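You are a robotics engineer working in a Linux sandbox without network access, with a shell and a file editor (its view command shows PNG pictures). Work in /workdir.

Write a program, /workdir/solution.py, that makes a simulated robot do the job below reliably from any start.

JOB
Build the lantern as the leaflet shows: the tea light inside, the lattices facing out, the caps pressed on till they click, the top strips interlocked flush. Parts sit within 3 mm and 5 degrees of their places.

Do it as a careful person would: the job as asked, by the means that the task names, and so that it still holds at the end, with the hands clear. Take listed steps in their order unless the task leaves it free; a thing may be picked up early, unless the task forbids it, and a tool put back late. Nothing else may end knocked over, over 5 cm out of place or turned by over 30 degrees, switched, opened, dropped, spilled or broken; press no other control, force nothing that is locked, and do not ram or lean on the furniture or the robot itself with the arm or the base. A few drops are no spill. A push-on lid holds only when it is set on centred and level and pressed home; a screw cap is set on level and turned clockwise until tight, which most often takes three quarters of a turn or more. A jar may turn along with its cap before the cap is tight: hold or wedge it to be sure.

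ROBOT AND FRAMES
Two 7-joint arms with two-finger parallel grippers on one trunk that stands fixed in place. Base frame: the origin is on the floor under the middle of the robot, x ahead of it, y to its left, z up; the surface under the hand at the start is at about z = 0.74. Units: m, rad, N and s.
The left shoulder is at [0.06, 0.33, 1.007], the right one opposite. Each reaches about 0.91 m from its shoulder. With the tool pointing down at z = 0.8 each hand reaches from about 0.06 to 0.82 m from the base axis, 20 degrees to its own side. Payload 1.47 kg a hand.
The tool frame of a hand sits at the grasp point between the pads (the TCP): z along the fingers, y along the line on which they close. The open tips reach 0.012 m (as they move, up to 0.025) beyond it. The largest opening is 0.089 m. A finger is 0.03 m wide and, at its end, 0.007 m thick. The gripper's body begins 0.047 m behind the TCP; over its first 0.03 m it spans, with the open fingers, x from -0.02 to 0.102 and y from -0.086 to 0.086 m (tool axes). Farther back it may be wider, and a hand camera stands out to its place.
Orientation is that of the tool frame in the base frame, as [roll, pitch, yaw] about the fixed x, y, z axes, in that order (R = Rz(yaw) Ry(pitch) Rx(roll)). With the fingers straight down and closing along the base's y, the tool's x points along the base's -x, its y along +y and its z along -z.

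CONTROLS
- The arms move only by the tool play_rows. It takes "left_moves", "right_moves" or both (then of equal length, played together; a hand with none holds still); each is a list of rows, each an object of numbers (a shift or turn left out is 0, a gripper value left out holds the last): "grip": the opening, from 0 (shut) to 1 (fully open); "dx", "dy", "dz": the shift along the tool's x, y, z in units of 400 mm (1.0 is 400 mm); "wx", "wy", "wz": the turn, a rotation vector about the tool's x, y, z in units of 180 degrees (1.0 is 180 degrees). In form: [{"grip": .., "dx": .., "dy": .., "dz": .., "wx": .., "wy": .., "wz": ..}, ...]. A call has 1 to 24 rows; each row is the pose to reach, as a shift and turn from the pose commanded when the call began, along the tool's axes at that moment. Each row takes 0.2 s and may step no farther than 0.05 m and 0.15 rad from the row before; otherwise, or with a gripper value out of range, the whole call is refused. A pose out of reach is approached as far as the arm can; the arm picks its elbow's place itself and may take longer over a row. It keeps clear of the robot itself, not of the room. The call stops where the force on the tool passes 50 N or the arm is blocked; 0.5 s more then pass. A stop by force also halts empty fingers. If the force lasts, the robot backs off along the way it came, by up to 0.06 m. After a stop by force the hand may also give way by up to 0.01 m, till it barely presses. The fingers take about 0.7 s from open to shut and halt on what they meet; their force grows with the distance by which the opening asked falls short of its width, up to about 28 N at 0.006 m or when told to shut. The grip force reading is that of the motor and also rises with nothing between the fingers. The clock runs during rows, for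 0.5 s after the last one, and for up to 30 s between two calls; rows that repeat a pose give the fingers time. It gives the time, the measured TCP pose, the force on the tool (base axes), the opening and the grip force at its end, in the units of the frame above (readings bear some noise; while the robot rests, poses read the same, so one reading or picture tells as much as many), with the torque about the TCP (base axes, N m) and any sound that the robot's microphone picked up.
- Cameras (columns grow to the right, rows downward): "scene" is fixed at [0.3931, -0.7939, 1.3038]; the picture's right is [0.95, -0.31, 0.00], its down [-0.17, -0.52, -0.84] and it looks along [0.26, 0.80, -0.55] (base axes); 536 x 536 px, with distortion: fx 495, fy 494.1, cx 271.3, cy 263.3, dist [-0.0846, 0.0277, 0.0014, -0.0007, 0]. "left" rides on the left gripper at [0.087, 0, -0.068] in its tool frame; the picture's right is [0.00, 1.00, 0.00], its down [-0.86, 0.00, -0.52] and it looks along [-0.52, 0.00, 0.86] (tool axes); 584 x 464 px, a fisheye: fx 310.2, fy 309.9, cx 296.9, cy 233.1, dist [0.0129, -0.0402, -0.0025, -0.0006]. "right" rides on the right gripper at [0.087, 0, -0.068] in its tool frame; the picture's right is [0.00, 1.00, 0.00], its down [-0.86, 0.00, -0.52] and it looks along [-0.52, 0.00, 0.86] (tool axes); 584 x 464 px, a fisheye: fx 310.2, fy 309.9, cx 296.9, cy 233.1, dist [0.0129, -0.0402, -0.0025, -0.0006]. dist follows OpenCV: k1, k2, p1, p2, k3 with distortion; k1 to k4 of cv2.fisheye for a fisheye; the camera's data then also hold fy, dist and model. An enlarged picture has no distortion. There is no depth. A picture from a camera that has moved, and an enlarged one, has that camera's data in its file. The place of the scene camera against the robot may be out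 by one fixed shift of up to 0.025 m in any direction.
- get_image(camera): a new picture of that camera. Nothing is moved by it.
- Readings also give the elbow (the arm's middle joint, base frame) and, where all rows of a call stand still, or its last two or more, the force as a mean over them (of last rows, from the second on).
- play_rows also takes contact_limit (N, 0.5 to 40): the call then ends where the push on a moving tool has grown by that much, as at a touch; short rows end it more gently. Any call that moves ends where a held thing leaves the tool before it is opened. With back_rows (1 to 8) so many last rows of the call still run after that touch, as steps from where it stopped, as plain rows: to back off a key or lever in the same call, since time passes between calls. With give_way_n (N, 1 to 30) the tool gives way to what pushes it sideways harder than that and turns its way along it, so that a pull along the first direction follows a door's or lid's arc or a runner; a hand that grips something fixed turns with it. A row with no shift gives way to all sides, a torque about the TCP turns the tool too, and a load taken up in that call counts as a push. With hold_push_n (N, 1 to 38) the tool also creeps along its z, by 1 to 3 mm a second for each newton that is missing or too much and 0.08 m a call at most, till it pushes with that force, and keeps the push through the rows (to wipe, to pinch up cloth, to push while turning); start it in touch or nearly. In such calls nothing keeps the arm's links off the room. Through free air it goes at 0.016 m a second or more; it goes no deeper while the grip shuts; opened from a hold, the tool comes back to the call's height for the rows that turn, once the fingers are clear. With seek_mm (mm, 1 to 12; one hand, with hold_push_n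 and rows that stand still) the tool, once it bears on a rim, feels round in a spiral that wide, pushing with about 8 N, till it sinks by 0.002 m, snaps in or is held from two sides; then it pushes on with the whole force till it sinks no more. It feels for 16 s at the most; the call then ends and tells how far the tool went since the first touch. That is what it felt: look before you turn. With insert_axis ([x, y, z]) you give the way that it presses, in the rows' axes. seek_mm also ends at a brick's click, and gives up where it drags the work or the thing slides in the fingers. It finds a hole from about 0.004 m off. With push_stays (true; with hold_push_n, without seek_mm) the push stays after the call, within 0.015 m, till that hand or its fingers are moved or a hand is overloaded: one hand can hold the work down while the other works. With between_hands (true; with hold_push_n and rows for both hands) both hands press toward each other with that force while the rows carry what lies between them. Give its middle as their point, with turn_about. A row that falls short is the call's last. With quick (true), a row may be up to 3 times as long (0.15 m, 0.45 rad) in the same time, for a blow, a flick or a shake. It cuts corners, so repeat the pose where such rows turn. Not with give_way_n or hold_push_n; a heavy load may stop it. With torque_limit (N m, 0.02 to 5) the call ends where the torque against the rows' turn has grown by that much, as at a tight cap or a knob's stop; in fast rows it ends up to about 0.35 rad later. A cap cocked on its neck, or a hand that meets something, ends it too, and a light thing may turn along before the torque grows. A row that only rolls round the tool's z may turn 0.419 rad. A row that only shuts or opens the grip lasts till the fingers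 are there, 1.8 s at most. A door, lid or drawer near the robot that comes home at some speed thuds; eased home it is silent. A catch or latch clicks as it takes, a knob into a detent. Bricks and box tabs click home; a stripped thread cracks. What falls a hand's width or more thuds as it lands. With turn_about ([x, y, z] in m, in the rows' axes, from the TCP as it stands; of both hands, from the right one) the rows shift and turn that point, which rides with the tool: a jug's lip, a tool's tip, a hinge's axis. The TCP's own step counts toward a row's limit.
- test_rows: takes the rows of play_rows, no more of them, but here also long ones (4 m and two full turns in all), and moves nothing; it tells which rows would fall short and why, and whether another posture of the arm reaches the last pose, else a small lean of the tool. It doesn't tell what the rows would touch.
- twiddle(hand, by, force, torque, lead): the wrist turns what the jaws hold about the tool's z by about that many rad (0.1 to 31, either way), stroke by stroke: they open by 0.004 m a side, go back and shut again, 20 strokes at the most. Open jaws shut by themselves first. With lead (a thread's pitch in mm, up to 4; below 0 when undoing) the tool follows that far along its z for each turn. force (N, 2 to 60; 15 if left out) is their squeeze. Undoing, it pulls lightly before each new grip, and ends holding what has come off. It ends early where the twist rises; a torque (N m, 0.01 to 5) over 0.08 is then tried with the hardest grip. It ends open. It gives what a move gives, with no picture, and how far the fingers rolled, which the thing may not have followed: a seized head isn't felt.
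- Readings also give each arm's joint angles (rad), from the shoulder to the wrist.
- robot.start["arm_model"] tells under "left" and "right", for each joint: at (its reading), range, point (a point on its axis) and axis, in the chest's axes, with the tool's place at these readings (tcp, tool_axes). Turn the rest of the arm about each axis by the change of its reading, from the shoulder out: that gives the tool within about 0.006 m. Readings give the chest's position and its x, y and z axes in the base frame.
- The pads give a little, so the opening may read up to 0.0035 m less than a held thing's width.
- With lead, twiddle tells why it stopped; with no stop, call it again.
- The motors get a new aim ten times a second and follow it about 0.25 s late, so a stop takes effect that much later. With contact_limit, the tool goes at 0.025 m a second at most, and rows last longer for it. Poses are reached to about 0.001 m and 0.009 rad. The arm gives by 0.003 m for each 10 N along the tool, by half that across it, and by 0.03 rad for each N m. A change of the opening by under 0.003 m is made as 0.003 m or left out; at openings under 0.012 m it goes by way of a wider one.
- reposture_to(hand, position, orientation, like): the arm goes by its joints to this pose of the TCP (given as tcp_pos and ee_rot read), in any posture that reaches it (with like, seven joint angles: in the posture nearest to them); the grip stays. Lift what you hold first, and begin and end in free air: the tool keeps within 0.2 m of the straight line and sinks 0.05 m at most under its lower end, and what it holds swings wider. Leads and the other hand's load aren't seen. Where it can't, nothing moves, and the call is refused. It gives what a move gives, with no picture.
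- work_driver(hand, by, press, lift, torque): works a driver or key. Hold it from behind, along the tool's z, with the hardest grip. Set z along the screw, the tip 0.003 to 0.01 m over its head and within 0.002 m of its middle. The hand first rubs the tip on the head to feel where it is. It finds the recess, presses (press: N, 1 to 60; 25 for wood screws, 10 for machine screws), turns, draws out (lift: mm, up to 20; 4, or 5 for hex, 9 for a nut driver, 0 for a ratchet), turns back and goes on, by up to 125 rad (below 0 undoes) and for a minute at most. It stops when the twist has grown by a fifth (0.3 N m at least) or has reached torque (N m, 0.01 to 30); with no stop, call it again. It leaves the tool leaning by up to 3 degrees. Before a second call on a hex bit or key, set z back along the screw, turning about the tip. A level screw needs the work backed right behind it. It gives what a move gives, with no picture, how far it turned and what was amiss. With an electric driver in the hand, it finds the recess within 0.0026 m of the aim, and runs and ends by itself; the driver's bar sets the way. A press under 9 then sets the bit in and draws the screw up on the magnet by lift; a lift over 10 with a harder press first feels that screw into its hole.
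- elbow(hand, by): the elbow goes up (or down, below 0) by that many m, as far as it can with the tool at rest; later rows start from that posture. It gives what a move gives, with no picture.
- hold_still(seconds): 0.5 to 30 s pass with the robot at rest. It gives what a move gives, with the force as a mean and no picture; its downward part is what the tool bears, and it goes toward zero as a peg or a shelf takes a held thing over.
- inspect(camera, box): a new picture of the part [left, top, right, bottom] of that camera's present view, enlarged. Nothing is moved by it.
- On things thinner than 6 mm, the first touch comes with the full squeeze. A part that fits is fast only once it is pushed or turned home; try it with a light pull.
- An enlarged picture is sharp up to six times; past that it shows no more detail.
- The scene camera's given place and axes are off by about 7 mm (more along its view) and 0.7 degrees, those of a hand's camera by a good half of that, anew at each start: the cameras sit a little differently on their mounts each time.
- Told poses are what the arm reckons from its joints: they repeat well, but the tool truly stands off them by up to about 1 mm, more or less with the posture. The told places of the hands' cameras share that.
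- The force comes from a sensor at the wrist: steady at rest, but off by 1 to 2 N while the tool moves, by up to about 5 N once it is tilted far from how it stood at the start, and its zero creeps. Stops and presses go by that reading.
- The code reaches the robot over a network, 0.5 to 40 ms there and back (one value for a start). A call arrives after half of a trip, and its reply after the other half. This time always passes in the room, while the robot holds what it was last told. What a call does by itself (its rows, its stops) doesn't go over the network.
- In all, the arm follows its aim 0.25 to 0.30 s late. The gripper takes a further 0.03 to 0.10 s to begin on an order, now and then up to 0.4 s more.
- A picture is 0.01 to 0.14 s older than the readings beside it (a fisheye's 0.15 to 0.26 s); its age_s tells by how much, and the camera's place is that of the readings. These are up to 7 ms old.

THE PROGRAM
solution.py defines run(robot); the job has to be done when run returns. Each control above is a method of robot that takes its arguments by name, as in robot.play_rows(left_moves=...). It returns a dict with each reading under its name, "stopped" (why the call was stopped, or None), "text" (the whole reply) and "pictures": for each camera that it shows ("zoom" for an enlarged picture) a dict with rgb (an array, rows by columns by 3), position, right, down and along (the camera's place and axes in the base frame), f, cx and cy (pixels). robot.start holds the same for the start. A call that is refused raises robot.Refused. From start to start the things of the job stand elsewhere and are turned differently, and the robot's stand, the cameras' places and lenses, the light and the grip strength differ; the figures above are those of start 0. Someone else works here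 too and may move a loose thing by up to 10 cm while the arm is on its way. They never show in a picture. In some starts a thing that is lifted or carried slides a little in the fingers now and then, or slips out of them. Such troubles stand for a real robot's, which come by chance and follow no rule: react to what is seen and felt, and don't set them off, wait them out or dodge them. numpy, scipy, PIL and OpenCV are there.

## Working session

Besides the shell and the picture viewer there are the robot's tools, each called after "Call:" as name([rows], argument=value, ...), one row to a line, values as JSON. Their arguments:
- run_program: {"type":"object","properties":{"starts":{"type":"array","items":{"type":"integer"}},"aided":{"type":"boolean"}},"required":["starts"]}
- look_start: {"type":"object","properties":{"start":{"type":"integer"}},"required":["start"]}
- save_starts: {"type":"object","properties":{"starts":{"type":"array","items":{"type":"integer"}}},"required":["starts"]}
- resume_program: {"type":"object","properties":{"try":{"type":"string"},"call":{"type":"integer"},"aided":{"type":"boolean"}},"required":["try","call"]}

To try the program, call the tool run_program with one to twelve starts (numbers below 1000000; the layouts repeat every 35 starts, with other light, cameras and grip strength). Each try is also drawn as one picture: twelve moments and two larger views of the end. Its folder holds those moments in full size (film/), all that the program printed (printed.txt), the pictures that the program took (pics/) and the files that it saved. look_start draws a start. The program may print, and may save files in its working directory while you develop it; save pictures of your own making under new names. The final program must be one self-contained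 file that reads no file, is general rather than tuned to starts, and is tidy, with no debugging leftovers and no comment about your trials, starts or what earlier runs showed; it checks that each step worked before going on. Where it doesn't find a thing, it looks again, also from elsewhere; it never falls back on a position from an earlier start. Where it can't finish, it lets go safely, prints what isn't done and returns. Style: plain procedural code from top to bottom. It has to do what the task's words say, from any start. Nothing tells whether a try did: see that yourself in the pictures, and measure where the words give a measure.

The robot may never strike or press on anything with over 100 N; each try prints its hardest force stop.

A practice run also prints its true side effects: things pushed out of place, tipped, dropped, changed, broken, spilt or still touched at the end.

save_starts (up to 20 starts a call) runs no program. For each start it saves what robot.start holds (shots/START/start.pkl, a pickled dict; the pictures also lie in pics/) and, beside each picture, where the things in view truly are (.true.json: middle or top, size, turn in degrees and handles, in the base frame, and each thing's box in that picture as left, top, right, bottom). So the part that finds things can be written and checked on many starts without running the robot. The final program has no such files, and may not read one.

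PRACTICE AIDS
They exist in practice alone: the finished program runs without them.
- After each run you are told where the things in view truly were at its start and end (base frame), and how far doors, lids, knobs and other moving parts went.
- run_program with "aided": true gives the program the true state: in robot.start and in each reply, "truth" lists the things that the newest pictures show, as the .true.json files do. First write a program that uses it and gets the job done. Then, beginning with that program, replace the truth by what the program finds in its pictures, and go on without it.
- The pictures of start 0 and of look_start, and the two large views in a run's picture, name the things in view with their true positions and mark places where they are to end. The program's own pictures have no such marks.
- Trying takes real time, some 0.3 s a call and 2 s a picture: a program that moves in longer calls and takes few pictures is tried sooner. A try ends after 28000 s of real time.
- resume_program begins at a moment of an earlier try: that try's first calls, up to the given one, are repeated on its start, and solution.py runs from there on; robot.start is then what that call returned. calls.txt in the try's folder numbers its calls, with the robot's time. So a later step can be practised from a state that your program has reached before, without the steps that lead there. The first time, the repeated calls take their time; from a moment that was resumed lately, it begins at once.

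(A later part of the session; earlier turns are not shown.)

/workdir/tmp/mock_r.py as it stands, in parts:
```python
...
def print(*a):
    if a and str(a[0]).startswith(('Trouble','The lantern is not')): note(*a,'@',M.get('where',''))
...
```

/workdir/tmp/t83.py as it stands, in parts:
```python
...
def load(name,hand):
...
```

```bash
cd /workdir && python - <<'E'
from PIL import Image
import json
names=['008_right','011_right','013_right','016_right','018_right','021_right','051_zoom','054_zoom','056_zoom','059_zoom','063_zoom','136_zoom']
out=Image.new('RGB',(1800,1080))
for k,n in enumerate(names):
    i=Image.open('runs/078_start52506/pics/'+n+'.png').convert('RGB'); i.thumbnail((450,360)); out.paste(i,((k%4)*450,(k//4)*360))
    j=json.load(open('runs/078_start52506/pics/'+n+'.json')); print(n,[round(x,3) for x in j['position']],[round(x,2) for x in j['along']])
out.save('tmp/v.png')
E
cat src/e_map.py | sed -n 1,75p
```

```text
008_right [0.419, -0.412, 1.202] [0.0, 0.0, -1.0]
011_right [0.559, -0.515, 1.125] [0.17, 0.51, -0.84]
013_right [0.719, -0.331, 1.202] [0.01, -0.0, -1.0]
016_right [0.59, -0.227, 1.174] [0.19, 0.18, -0.96]
018_right [0.699, -0.052, 1.202] [0.0, 0.0, -1.0]
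021_right [0.506, 0.074, 1.127] [0.09, -0.51, -0.85]
051_zoom [0.38, -0.569, 0.993] [0.67, 0.37, -0.65]
054_zoom [0.38, -0.635, 0.993] [0.67, 0.37, -0.65]
056_zoom [0.354, -0.531, 0.989] [0.77, -0.07, -0.63]
059_zoom [0.572, -0.69, 1.027] [-0.13, 0.6, -0.79]
063_zoom [0.628, -0.386, 0.992] [-0.37, -0.67, -0.64]
136_zoom [0.541, -0.395, 0.975] [-0.0, -0.52, -0.86]


# ---------------------------------------------------------------- the table, seen from above

MAP_CORNER, MAP_STEP, MAP_SIZE = np.array([0.2, -0.75]), 2 * MM, (450, 800)


def map_points(z, every=1):
    """The places of the map's cells; rows go along x, columns along y."""
    cells = np.moveaxis(np.mgrid[:MAP_SIZE[0]:every, :MAP_SIZE[1]:every], 0, -1)
    return np.dstack([MAP_CORNER + cells * MAP_STEP, np.full(cells.shape[:2], z)])


def tints(picture):
    """Per pixel: how much redder it is than the green table top, how surely it shows that top (above 0: it does),
    and how much bluer and brighter it is."""
    if "tints" not in picture:
        image = cv2.GaussianBlur(picture["rgb"].astype(np.float32), (0, 0), 0.8)
        logs = np.log(image + 8)
        red, blue, bright = logs[..., 0] - logs[..., 1], logs[..., 2] - logs[..., 1], logs[..., 1]
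        lit = (image[..., 1] > 36) & (image[..., 0] < 245)
        green = lit & (red < -0.04) & (blue < -0.03) & (red + blue < -0.15)
        if green.mean() > 0.02:
            cell["green"] = [np.median(tint[green]) for tint in (red, blue, bright)]
        red, blue, bright = (tint - usual for tint, usual in zip((red, blue, bright), cell["green"]))
        bare = np.minimum(0.065 - 0.5 * (red + blue), 0.19 - red)
        picture["tints"] = np.dstack([red, np.where(lit, bare, -0.05), blue, bright]).astype(np.float16)
    return picture["tints"].astype(np.float32)


def from_above(picture, image, points, outside):
    uv = project(picture, points).astype(np.float32)
    return cv2.remap(image, uv, None, cv2.INTER_LINEAR, borderMode=cv2.BORDER_CONSTANT, borderValue=(outside,) * 3)


def calibrate(pictures, table):
    """Find how a hand's camera really sits on its mount, and the table's height: they are right
    when the mottle of the table top agrees between all the pictures."""
    count = len(pictures)
    prior = np.zeros((6 * count + 1,) * 2)
    prior[:-1, :-1] = (np.kron(np.ones((count, count)), np.diag([4 * MM] * 3 + [0.007] * 3) ** 2)
                       + np.kron(np.eye(count), np.diag([0.3 * MM] * 3 + [0.001] * 3) ** 2))
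    prior[-1, -1] = (10 * MM) ** 2
    state = np.zeros(6 * count + 1)
    for blur in (3.0, 3.0, 2.0, 2.0, 1.2, 1.2, 1.0, 1.0):
        points = map_points(table + state[-1], 2)
        mottles, weights = [], []
        for k, picture in enumerate(pictures):
            picture["camera"] = told_camera(picture) @ from_vector(state[6 * k:6 * k + 6])
            red, bare = np.moveaxis(from_above(picture, cv2.GaussianBlur(tints(picture)[..., :2], (0, 0), 1), points, -1), -1, 0)
            steep = unit(picture["camera"][:3, 3] - points)[..., 2] > 0.55
            good = ndimage.binary_erosion((bare > 0.015) & steep, iterations=2).astype(float)
            fine, coarse = (ndimage.gaussian_filter(red * good, s) / (ndimage.gaussian_filter(good, s) + 1e-6) for s in (blur, 3 * blur))
            mottles.append(fine - coarse)
            weights.append(ndimage.binary_erosion(good, iterations=int(2 * blur) + 1))
        mottles, weights = np.array(mottles), np.array(weights, float)
        shares = weights / np.maximum(weights.sum(0), 1)
        slope_x, slope_y = ((shares * g).sum(0) for g in np.gradient(mottles, 2 * MAP_STEP, axis=(1, 2)))
        errors = (mottles - (shares * mottles).sum(0)) * weights
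        normal, gradient, mean = np.zeros_like(prior), np.zeros_like(state), np.zeros((*slope_x.shape, len(state)), np.float32)
        for k, picture in enumerate(pictures):
            rays, axes = points - picture["camera"][:3, 3], picture["camera"][:3, :3]
            slope = np.dstack([slope_x, slope_y, -(slope_x * rays[..., 0] + slope_y * rays[..., 1]) / rays[..., 2]])
            change = np.dstack([-slope @ axes, -np.cross(rays, slope) @ axes, slope[..., 2]]) * weights[k][..., None]
            own = np.r_[6 * k:6 * k + 6, len(state) - 1]
            normal[np.ix_(own, own)] += np.tensordot(change, change, ((0, 1), (0, 1)))
            gradient[own] += np.tensordot(errors[k], change, 2)
            mean[..., own] += change * np.sqrt(shares[k])[..., None]
        normal -= sum(row.T @ row.astype(float) for row in mean)
        variance = 10 * blur ** 2 * (errors ** 2).sum() / weights.sum()
        state -= np.linalg.solve(normal / variance + np.linalg.inv(prior), gradient / variance + np.linalg.solve(prior, state))
    return from_vector(state[:-1].reshape(count, 6).mean(0)), table + state[-1]
```

View /workdir/tmp/v.png

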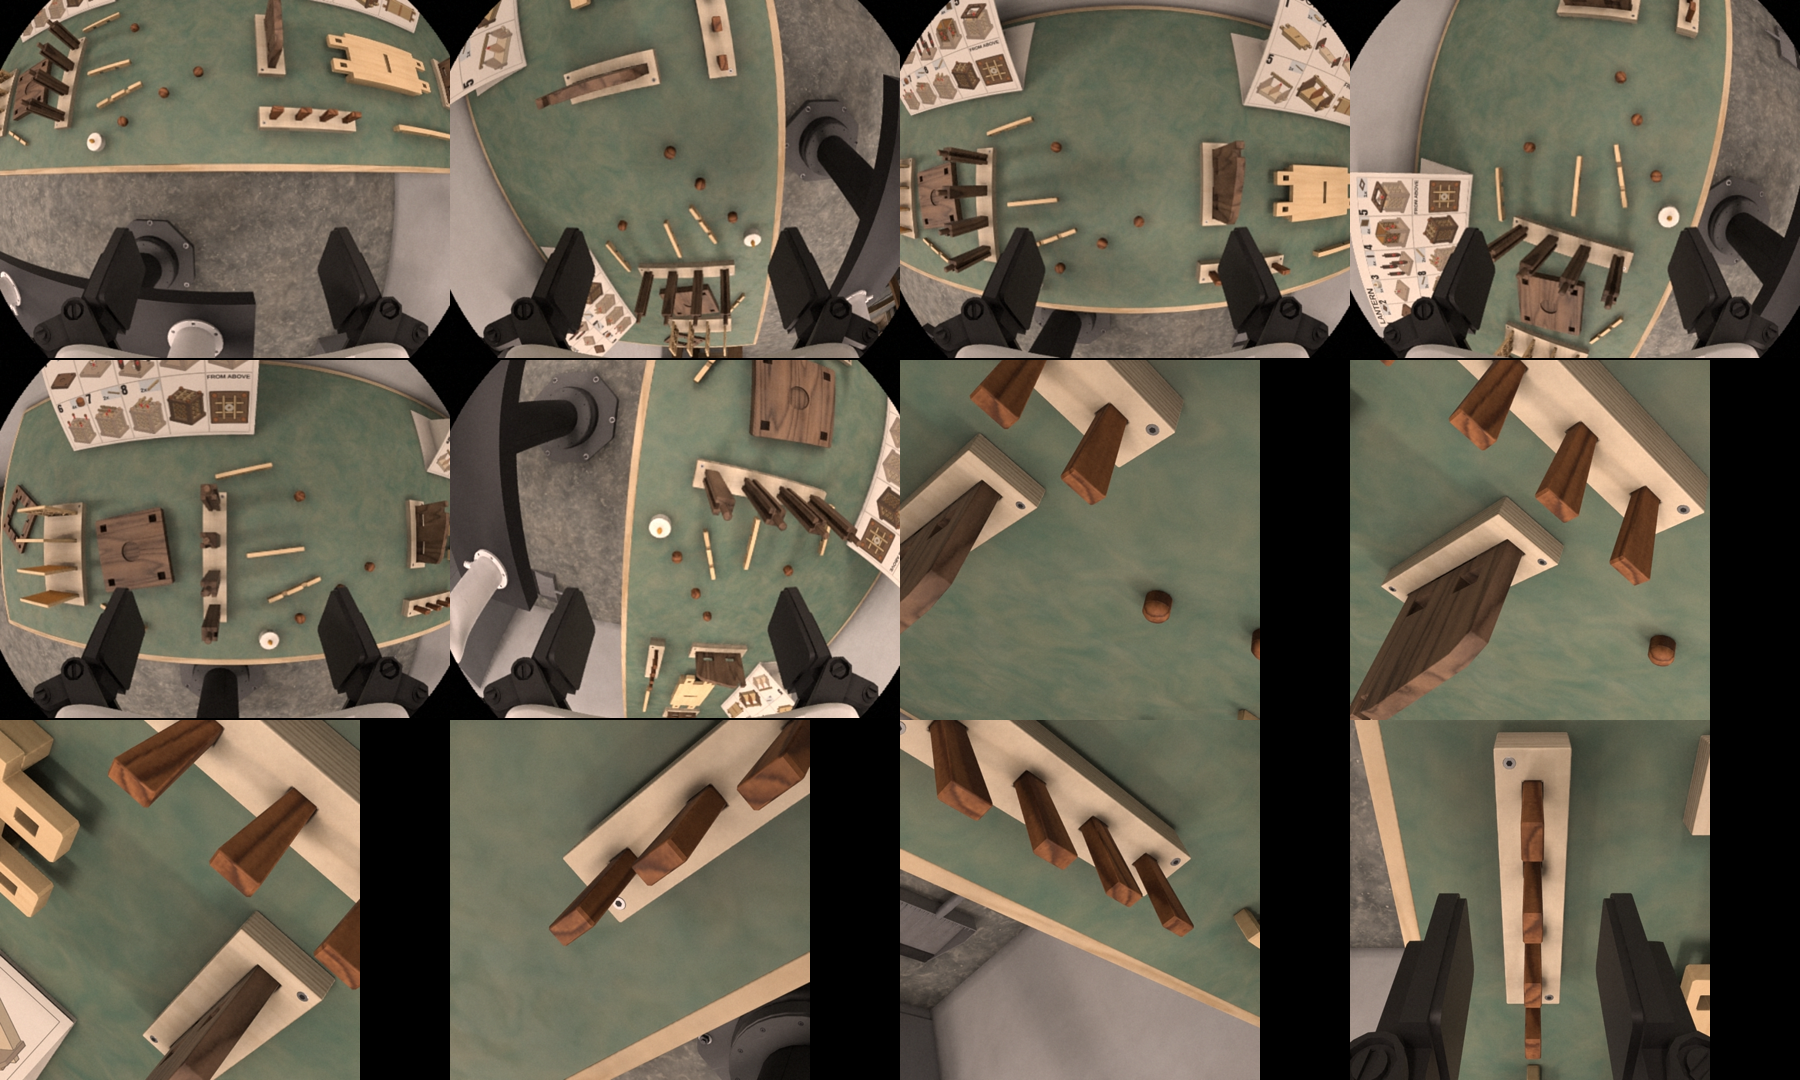

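```bash
cd /workdir && nproc && free -g | head -2 && cat src/c_fit.py | sed -n 1,176p && cat runs/078_start52506/pics/008_right.json && ls runs | wc -l && ls runs | tail -80 | tr '\n' ' '
```

```text
2
               total        used        free      shared  buff/cache   available
Mem:               3           0           2           0           1           3


# ---------------------------------------------------------------- fitting a shape to a picture

def told_camera(picture):
    axes = np.c_[picture["right"], picture["down"], picture["along"]]
    return pose(picture["position"], Rotation.from_matrix(axes).as_matrix())


def pixels(picture, local):
    """Where points, given in the camera's axes, show in the picture."""
    x, y, z = local[..., 0], local[..., 1], local[..., 2]
    if picture.get("model") == "fisheye":
        radius = np.hypot(x, y) + 1e-9
        angle = np.minimum(np.arctan2(radius, z), 1.2)
        scale = angle * (1 + sum(k * angle ** (2 * i + 2) for i, k in enumerate(picture["dist"]))) / radius
    else:
        scale = 1 / np.maximum(z, 1e-3)
    return np.stack([picture["cx"] + picture["f"] * x * scale,
                     picture["cy"] + picture.get("fy", picture["f"]) * y * scale], axis=-1)


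def project(picture, points):
    return pixels(picture, apply(inverse(picture["camera"]), points))


def inside(picture, uv, border=3):
    rows, columns = picture["rgb"].shape[:2]
    return (uv[..., 0] > border) & (uv[..., 0] < columns - border) & (uv[..., 1] > border) & (uv[..., 1] < rows - border)


def ray_hits(eye, rays, T, half):
    """After how many of their lengths the rays from the eye enter the box (infinite if they miss it)."""
    origin, rays = (eye - T[:3, 3]) @ T[:3, :3], rays @ T[:3, :3] + 1e-12
    a, b = (-half - origin) / rays, (half - origin) / rays
    enter, leave = np.minimum(a, b).max(axis=-1), np.maximum(a, b).min(axis=-1)
    return np.where((enter < leave) & (leave > 0), enter, np.inf)


def hidden(eye, points, boxes):
    """Which of the points lie behind one of the boxes, seen from the eye."""
    result = np.zeros(len(points), bool)
    for T, half in boxes:
        result |= ray_hits(eye, points - eye, T, half) < 1
    return result


def visible_edges(picture, form, T, screens):
    """The shape's edge points that show in the picture: places (own axes), pixel normals and weights."""
    eye = apply(inverse(T), picture["camera"][:3, 3])
    a, b, tangents, rounding = form["normals_a"], form["normals_b"], form["tangents"], form["rounding"][:, None]
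    sight = unit(eye - form["points"])
    facing_a, facing_b, bend = (a * sight).sum(1), (b * sight).sum(1), (a * b).sum(1)
    contour = (facing_a > 0) != (facing_b > 0)
    crease = (facing_a > 0) & (facing_b > 0) & (bend < 0.6)
    across = np.cross(tangents, sight)
    outward = unit(across) * np.sign((across * (a + b)).sum(1))[:, None]
    points = form["points"] + rounding * (np.where(contour[:, None], outward, unit(a + b)) - (a + b) / (1 + bend[:, None]))
    keep = np.flatnonzero((contour | crease) & (np.linalg.norm(across, axis=1) > 0.15))
    keep = keep[inside(picture, project(picture, apply(T, points[keep])))]
    keep = keep[~hidden(eye, points[keep], placed(np.eye(4), form["boxes"], -0.75 * MM) + placed(inverse(T), screens))]
    along = project(picture, apply(T, points[keep] + tangents[keep] * MM)) - project(picture, apply(T, points[keep]))
    weights = form["weights"] * np.linalg.norm(across, axis=1) * np.where(contour, 1.0, 0.6)
    return points[keep], unit(along[:, ::-1] * (1, -1)), weights[keep]


def edge_strength(gradient, brightness):
    contrast = gradient / (brightness + 25)
    return contrast ** 2 / (contrast ** 2 + 0.035 ** 2)


def directed_edges(picture):
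    """How strong an edge runs through each pixel, for each of eight directions."""
    image = cv2.GaussianBlur(picture["rgb"].astype(np.float32), (0, 0), 1.1)
    gx, gy = cv2.Sobel(image, -1, 1, 0, scale=1 / 8), cv2.Sobel(image, -1, 0, 1, scale=1 / 8)
    xx, xy, yy = (gx * gx).mean(2), (gx * gy).mean(2), (gy * gy).mean(2)
    strength = edge_strength(np.sqrt(xx + yy) / 1.5, image.mean(2))
    for angle in np.arange(8) * np.pi / 8:
        c, s = float(np.cos(angle)), float(np.sin(angle))
        yield strength * ((c * c * xx + 2 * c * s * xy + s * s * yy) / (xx + yy + 1e-6)) ** 4


def edge_values(picture, sharp, uv, normals):
    """What the widely (0) or narrowly (1) blurred maps say of edges with these normals at these pixels."""
    if "edge_maps" not in picture:
        picture["edge_maps"] = np.array([[cv2.convertScaleAbs(cv2.GaussianBlur(edges, (0, 0), blur), alpha=255) for blur in (3.5, 1.2)]
                                         for edges in directed_edges(picture)])
    maps = picture["edge_maps"][:, sharp]
    directions = np.round(np.arctan2(normals[:, 1], normals[:, 0]) * 8 / np.pi).astype(int) % 8
    at = np.clip(np.round(uv).astype(int), 0, np.array(maps.shape[:0:-1]) - 1)
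    return maps[directions, at[..., 1], at[..., 0]] * inside(picture, uv) / 255


def edge_slopes(picture, points, normals, pivot):
    """By how many pixels each edge point moves along its normal for a unit shift or turn in the axes of pivot."""
    local = apply(inverse(pivot), points)
    uv = project(picture, points)
    return np.array([dot(project(picture, apply(pivot @ from_vector(d), local)) - uv, normals) for d in np.eye(6) * 1e-5]).T / 1e-5


def telling(slopes, weights, spread):
    """Weights (their sum is 1) that give the few edges which alone fix some direction their due."""
    scaled = slopes * spread * np.sqrt(weights)[:, None] / 8
    leverage = dot(scaled @ np.linalg.inv(scaled.T @ scaled + np.eye(6)), scaled)
    return (weights / weights.sum() + leverage / leverage.sum()) / 2


def search_pose(picture, form, T, pivot, spread, screens):
    """The best match among many poses round T; spread is their deviation in the axes of pivot."""
    points, normals, weights = visible_edges(picture, form, T, screens)
    if len(points) < 8:
        return T
    weights = telling(edge_slopes(picture, apply(T, points), normals, pivot), weights, spread)
    some, counts = np.unique(np.searchsorted(np.cumsum(weights), (np.arange(260) + 0.5) / 260), return_counts=True)
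    points = apply(inverse(pivot) @ T, points[some])
    to_camera = inverse(picture["camera"]) @ pivot

    def score(moves, sharp):
        moved = points @ turn(moves[:, 3:]).transpose(0, 2, 1) + moves[:, None, :3]
        return edge_values(picture, sharp, pixels(picture, apply(to_camera, moved)), normals[some]) @ counts

    def best(draws, sharp, count):
        scores = np.concatenate([score(draws[k:k + 250] * spread, sharp) for k in range(0, len(draws), 250)])
        return draws[np.argsort(-scores * (1 - 0.005 * dot(draws, draws)))[:count]]

    random = np.random.default_rng(0)
    draws = best(random.normal(size=(5000, 6)) * random.uniform(0.3, 1.3, (5000, 1)), 0, 60)
    for scale, sharp, count in ((0.3, 0, 40), (0.15, 1, 25), (0.06, 1, 10), (0.03, 1, 1)):
        draws = best(np.r_[draws, np.repeat(draws, 30, axis=0) + scale * random.normal(size=(30 * len(draws), 6))], sharp, count)
    return pivot @ from_vector(draws[0] * spread) @ inverse(pivot) @ T


def edge_peaks(picture, uv, normals):
    """The edges that cross each point's normal: their offsets in pixels and their strengths."""
    steps = np.arange(-8, 8.1, 0.5)
    image = cv2.GaussianBlur(picture["rgb"].astype(np.float32), (0, 0), 0.7)
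    profile = 0
    for side in (-2, -1, 0, 1, 2):
        at = (uv + side * normals[:, ::-1] * (1, -1))[:, None] + steps[:, None] * normals[:, None]
        profile += cv2.remap(image, at.astype(np.float32), None, cv2.INTER_CUBIC, borderMode=cv2.BORDER_REPLICATE) / 5
    slope = np.sqrt(((profile[:, 3:] - profile[:, :-3]) ** 2).mean(2)) / 1.5
    before, here, after = slope[:, :-2], slope[:, 1:-1], slope[:, 2:]
    peak = (here > before) & (here >= after)
    offsets = steps[2:-3] + 0.25 + peak * 0.25 * (after - before) / (2 * here - before - after + 1e-9)
    strengths = edge_strength(here, profile[:, 2:-3].mean(2)) * peak
    return offsets, strengths * np.sqrt(here / (here.max(axis=1, keepdims=True) + 1e-9))


def edges_found(picture, points, normals):
    """For each edge point, how surely the picture shows an edge there (0 to 1)."""
    offsets, strengths = edge_peaks(picture, project(picture, points), normals)
    return np.minimum((strengths * (abs(offsets) < 1.6)).max(axis=1) / 0.4, 1)


def fit_shape(picture, form, guess, spread, screens=(), pivot=None, search=True):
    """Move a shape onto its edges in the picture. Returns its pose and the share of its edges that were found.
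    spread: how far off the guess may be, in mm and degrees, in its own axes or those of pivot."""
    pivot = guess if pivot is None else pivot
    spread = np.array(spread) * ([MM] * 3 + [DEG] * 3)
    T = search_pose(picture, form, guess, pivot, spread, screens) if search else guess
    for widths in ((2.5, 2.0, 1.6, 1.3), (1.6, 1.3, 1.0, 1.0), (1.0, 0.9, 0.8, 0.8)):
        points, normals, weights = visible_edges(picture, form, T, screens)
        if len(points) < 8:
            return T, 0.0
        slopes = edge_slopes(picture, apply(T, points), normals, pivot)
        offsets, strengths = edge_peaks(picture, project(picture, apply(T, points)), normals)
        so_far, step = to_vector(inverse(pivot) @ T @ inverse(guess) @ pivot), np.zeros(6)
        for width in widths:
            pull = strengths * np.exp(-0.5 * ((offsets - (slopes @ step)[:, None]) / width) ** 2)
            total = pull.sum(1)
            trust = weights * total / (total + 0.15) / (2.0 * width) ** 2
            aims = (pull * offsets).sum(1) / (total + 1e-9)
            step = np.linalg.solve(slopes.T @ (slopes * trust[:, None]) + np.diag(spread ** -2),
                                   slopes.T @ (trust * aims) - so_far / spread ** 2)
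        T = from_vector(to_vector(pivot @ from_vector(step) @ inverse(pivot) @ T))
    return T, edges_found(picture, apply(T, points), normals) @ telling(slopes, weights, spread)
{"position": [0.4188, -0.4116, 1.2025], "right": [-0.0027, -1.0, -0.0013], "down": [-1.0, 0.0028, -0.0045], "along": [0.0045, 0.0012, -1.0], "f": 310.2, "cx": 296.9, "cy": 233.1, "fy": 309.9, "dist": [0.0129, -0.0402, -0.0025, -0.0006], "model": "fisheye", "age_s": 0.241}370
060_start875027 060_start875028 060_start875029 060_start875030 060_start875031 060_start875032 060_start875033 061_start875022 062_start875022 063_start875022 064_start875022 064_start910002 064_start910003 064_start910004 064_start910005 064_start910007 064_start910011 064_start910013 064_start910014 064_start910019 064_start910022 064_start910034 065_start945000 065_start945001 065_start945006 065_start945008 065_start945009 065_start945010 065_start945012 065_start945015 065_start945016 065_start945017 065_start945020 065_start945021 066_start945001 066_start980001 066_start980003 066_start980018 066_start980023 066_start980024 066_start980025 066_start980026 066_start980028 066_start980031 066_start980032 066_start980034 067_start980034 068_start980023 069_start980023 070_start980023 071_start980023 072_start980023 073_start17502 073_start17504 073_start17505 073_start17511 073_start17513 073_start17516 073_start17521 073_start17523 073_start17525 073_start17526 073_start17531 073_start17534 074_start17511 075_start17511 076_start17511 077_start17511 078_start52500 078_start52501 078_start52503 078_start52506 078_start52507 078_start52508 078_start52509 078_start52510 078_start52512 078_start52514 078_start52515 078_start52517 
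```

```bash
cd /workdir && cat src/d_arm.py | sed -n 1,103p; sed -n 60,140p src/b_shapes.py
```

```text
# ---------------------------------------------------------------- the arms

HANDS = ("left", "right")
DOWN = np.diag([-1.0, 1.0, -1.0])
FULL_OPENING = 0.0888
UPPER_ARM, FOREARM, FOREARM_BEND, WRIST_OFFSET, WRIST_TO_TCP = 0.2977, 0.351, 0.2225, 0.0763, 0.2467

# What is known of the robot and the table; filled in by begin() and kept up to date as the work goes on.
cell = {}


class Trouble(Exception):
    """A step did not work out."""


def call(name, **arguments):
    try:
        reply = getattr(cell["robot"], name)(**arguments)
    except cell["robot"].Refused as refusal:
        raise Trouble("%s was refused: %s" % (name, refusal))
    if "left_tcp_pos" in reply:
        cell["reading"] = reply
    cell["snaps"] += str(reply.get("heard")).count("snap")
    return reply


def other_hand(hand):
    return HANDS[hand == "left"]


def tool(hand):
    reading = cell["reading"]
    return pose(reading[hand + "_tcp_pos"], Rotation.from_euler("xyz", reading[hand + "_ee_rot"]).as_matrix())


def opening(hand):
    return cell["reading"][hand + "_width"]


def aim(position, yaw, lean=(0.0, 0.0)):
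    """A tool pose: fingers down, turned by yaw, then leant so that they point along lean (rad) as well."""
    return pose(position, turn((lean[1], -lean[0], 0)) @ turn(UP * yaw) @ DOWN)


def yaw_and_lean(hand, T):
    """The reverse of aim(). The yaw is counted so that the wrist's stop is never crossed between two poses."""
    fingers = T[:3, 2]
    lean = unit(fingers[:2]) * np.arccos(np.clip(-fingers[2], -1, 1))
    yaw = yaw_of(turn((-lean[1], lean[0], 0)) @ T[:3, :3] @ DOWN)
    out = T[:3, 3] - WRIST_TO_TCP * fingers - cell["shoulder"][hand]
    bearing = np.arctan2(out[1], out[0])
    return bearing + (yaw - bearing) % (2 * np.pi), lean


def arm_posture(hand, poses):
    """For tool poses: the middle of the wrist, the way from there to the tool's axis, and the angle from fingers to forearm."""
    fingers = poses[..., :3, 2]
    out = poses[..., :3, 3] - WRIST_TO_TCP * fingers - cell["shoulder"][hand]
    across = unit(out - dot(out, fingers)[..., None] * fingers)
    out = out - WRIST_OFFSET * across
    stretch = np.linalg.norm(out, axis=-1)
    at_wrist = np.arccos(np.clip((FOREARM ** 2 + stretch ** 2 - UPPER_ARM ** 2) / (2 * FOREARM * stretch), -1, 1))
    return cell["shoulder"][hand] + out, across, np.arctan2(dot(out, across), dot(out, fingers)) - at_wrist


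def ease(hand, poses):
    """How far the arm is from its limits at these tool poses: below 0 is too near them, 1 or more is comfortable."""
    wrist, across, slope = arm_posture(hand, poses)
    stretch = np.linalg.norm(wrist - cell["shoulder"][hand], axis=-1)
    roll_room = np.arccos(np.clip(-dot(poses[..., :3, 0], across), -1, 1))
    elbow_room = np.linalg.norm(wrist - cell["shoulder"][other_hand(hand)], axis=-1)
    misses = [np.linalg.norm((poses - T) * (0.15, 0.15, 0.15, 1), axis=(-2, -1)) / 0.02 - 2 for T in cell["missed"][hand]]
    return np.min([(0.642 - stretch) / 0.06, (stretch - 0.2) / 0.06, (slope - FOREARM_BEND - 0.15) / 0.4,
                   (roll_room - 0.75) / 0.5, (wrist[..., 0] - 0.17) / 0.06, (elbow_room - 0.25) / 0.06] + misses, axis=0)


def between(hand, start, end, step=0.04, swing=0.12):
    """Poses from start (left out) to end, in steps of at most that length and turn."""
    (yaw0, lean0), (yaw1, lean1) = yaw_and_lean(hand, start), yaw_and_lean(hand, end)
    shift = end[:3, 3] - start[:3, 3]
    count = max(1, int(np.ceil(max(np.linalg.norm(shift) / step, (abs(yaw1 - yaw0) + np.linalg.norm(lean1 - lean0)) / swing))))
    return [aim(start[:3, 3] + f * shift, yaw0 + f * (yaw1 - yaw0), lean0 + f * (lean1 - lean0))
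            for f in np.arange(1, count + 1) / count]


def play(hand, poses, width=None, **options):
    """Send the tool through the poses and keep track of its commanded pose. Returns why it was stopped, or None."""
    for first in range(0, len(poses), 24):
        chunk, start = poses[first:first + 24], cell["command"][hand]
        steps = [to_vector(inverse(start) @ T) / ([0.4] * 3 + [np.pi] * 3) for T in chunk]
        rows = [dict(zip(("dx", "dy", "dz", "wx", "wy", "wz"), step.tolist())) for step in steps]
        if width is not None:
            rows[0]["grip"] = float(np.clip(width / FULL_OPENING, 0, 1))
        stopped = call("play_rows", **{hand + "_moves": rows}, **options)["stopped"]
        cell["command"][hand] = chunk[-1]
        if stopped:
            way = unit(chunk[-1][:3, 3] - start[:3, 3])
            on_line = shifted(start, way * dot(tool(hand)[:3, 3] - start[:3, 3], way))
            cell["command"][hand] = on_line if "line" in stopped else tool(hand)
            return stopped
    return None
    return [(T @ B, half + grow) for B, half in boxes]


def shape(edges, boxes, spacing, axes=np.eye(3)):
    rows = []
    for a, b, m, n, rounding in edges:
        length = np.linalg.norm(b - a)
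        count = max(1, int(length / spacing))
        for f in (np.arange(count) + 0.5) / count:
            rows.append((axes @ (a + f * (b - a)) * MM, axes @ (b - a) / length, axes @ m, axes @ n,
                         rounding * MM, length / count / spacing))
    names = ("points", "tangents", "normals_a", "normals_b", "rounding", "weights")
    return dict(zip(names, map(np.array, zip(*rows))), boxes=boxes)


CORNERS = [(55, 55), (-55, 55), (-55, -55), (55, -55)]


def base_shape():
    edges = prism(outline(74, 74, 3), 0, 22, 1.0)
    edges += prism(circle(20), 16, 22, hole=True, rims=(False, True), sides=False)
    for at in CORNERS:
        edges += prism(outline(7.4, 7.4, at=at), 6, 22, 0.7, hole=True, rims=(False, True))
    return shape(edges, [box(-74, 74, -74, 74, 0, 22)], 2.5)


def light_shape():
    edges = lathe([(19, 0), (19, 17.5), (17.5, 19)])
    edges += lathe([(3, 19), (4.5, 26), (3.5, 33), (0.5, 40)], rims=(False, False))
    return shape(edges, round_boxes(19, 0, 19) + round_boxes(4, 19, 38), 2.0)


def post_shape():
    """It rests on its shoulder; the grooves face +x and +y."""
    g, d = 3.7, 6
    section = np.array([(11, -11), (11, -g), (d, -g), (d, g), (11, g), (11, 11), (g, 11), (g, d), (-g, d),
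                        (-g, 11), (-11, 11), (-11, -11)], float)
    edges = prism(section, 0, 125, 0.6) + prism(outline(7, 7), -13, 0, 0.8, rims=(True, False))
    edges += lathe([(5, 125), (5, 148), (3, 150)], rims=(False, True))
    boxes = [box(-11, d, -11, d, 0, 125), box(d, 11, -11, -g, 0, 125), box(-11, -g, d, 11, 0, 125),
             box(g, 11, g, 11, 0, 125), box(-7, 7, -7, 7, -13, 0)]
    return shape(edges, boxes + round_boxes(5, 125, 150), 2.5)


def panel_shape():
    """Its lattice faces -y."""
    return shape(prism(outline(48.5, 3, 0.9), 0, 124, 0.8), [box(-48.5, 48.5, -3, 3, 0, 124)], 2.5)


def frame_shape():
    side = [(42, -42)]
    for y in (-21, 21):
        side += [(42, y - 4.4), (56.5, y - 4.4), (56.5, y + 4.4), (42, y + 4.4)]
    inner = np.concatenate([np.array(side, float) @ turn(UP * k * np.pi / 2)[:2, :2].T for k in range(4)])
    edges = prism(outline(70, 70, 3), 0, 14, 0.8) + prism(inner, 6, 14, 0.8, hole=True, rims=(False, True))
    edges += prism(outline(42, 42), 0, 6, 0.8, hole=True, rims=(True, False))
    for at in CORNERS:
        edges += prism(circle(5.7, at), 0, 14, hole=True, rims=(False, True), sides=False)
    boxes = []
    for k in range(4):
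        boxes += placed(level(0, 0, 0, k * np.pi / 2), [box(42, 70, -70, 70, 0, 14)])
    return shape(edges, boxes, 2.5)


def cap_shape():
    edges = lathe([(10, 0), (10, 11.5), (9.6, 13.6), (8.6, 15.5), (7, 17), (5, 18.2), (2.6, 18.9), (0.3, 19.2)], rims=(True, False))
    return shape(edges, round_boxes(10, 0, 14) + round_boxes(6, 14, 18), 1.5)


def strip_shape(notches_up):
    side = [(56, -8), (56, 8)]
    for x in (21, -21):
        side += [(x + 4.3, 8), (x + 4.3, 0), (x - 4.3, 0), (x - 4.3, 8)]
    side = np.array(side + [(-56, 8), (-56, -8)], float) * (1 if notches_up else -1) + (0, 8)
    kept = (0, 8) if notches_up else (8, 16)
    boxes = [box(-56, 56, -4, 4, *kept)] + [box(a, b, -4, 4, 0, 16) for a, b in ((-56, -25.3), (-16.7, 16.7), (25.3, 56))]
    return shape(prism(side, -4, 4, 1.0), boxes, 2.0, turn((np.pi / 2, 0, 0)))


SHAPES = {"base": base_shape(), "light": light_shape(), "post": post_shape(), "panel": panel_shape(),
          "frame": frame_shape(), "cap": cap_shape(), "lower strip": strip_shape(True), "upper strip": strip_shape(False)}
```

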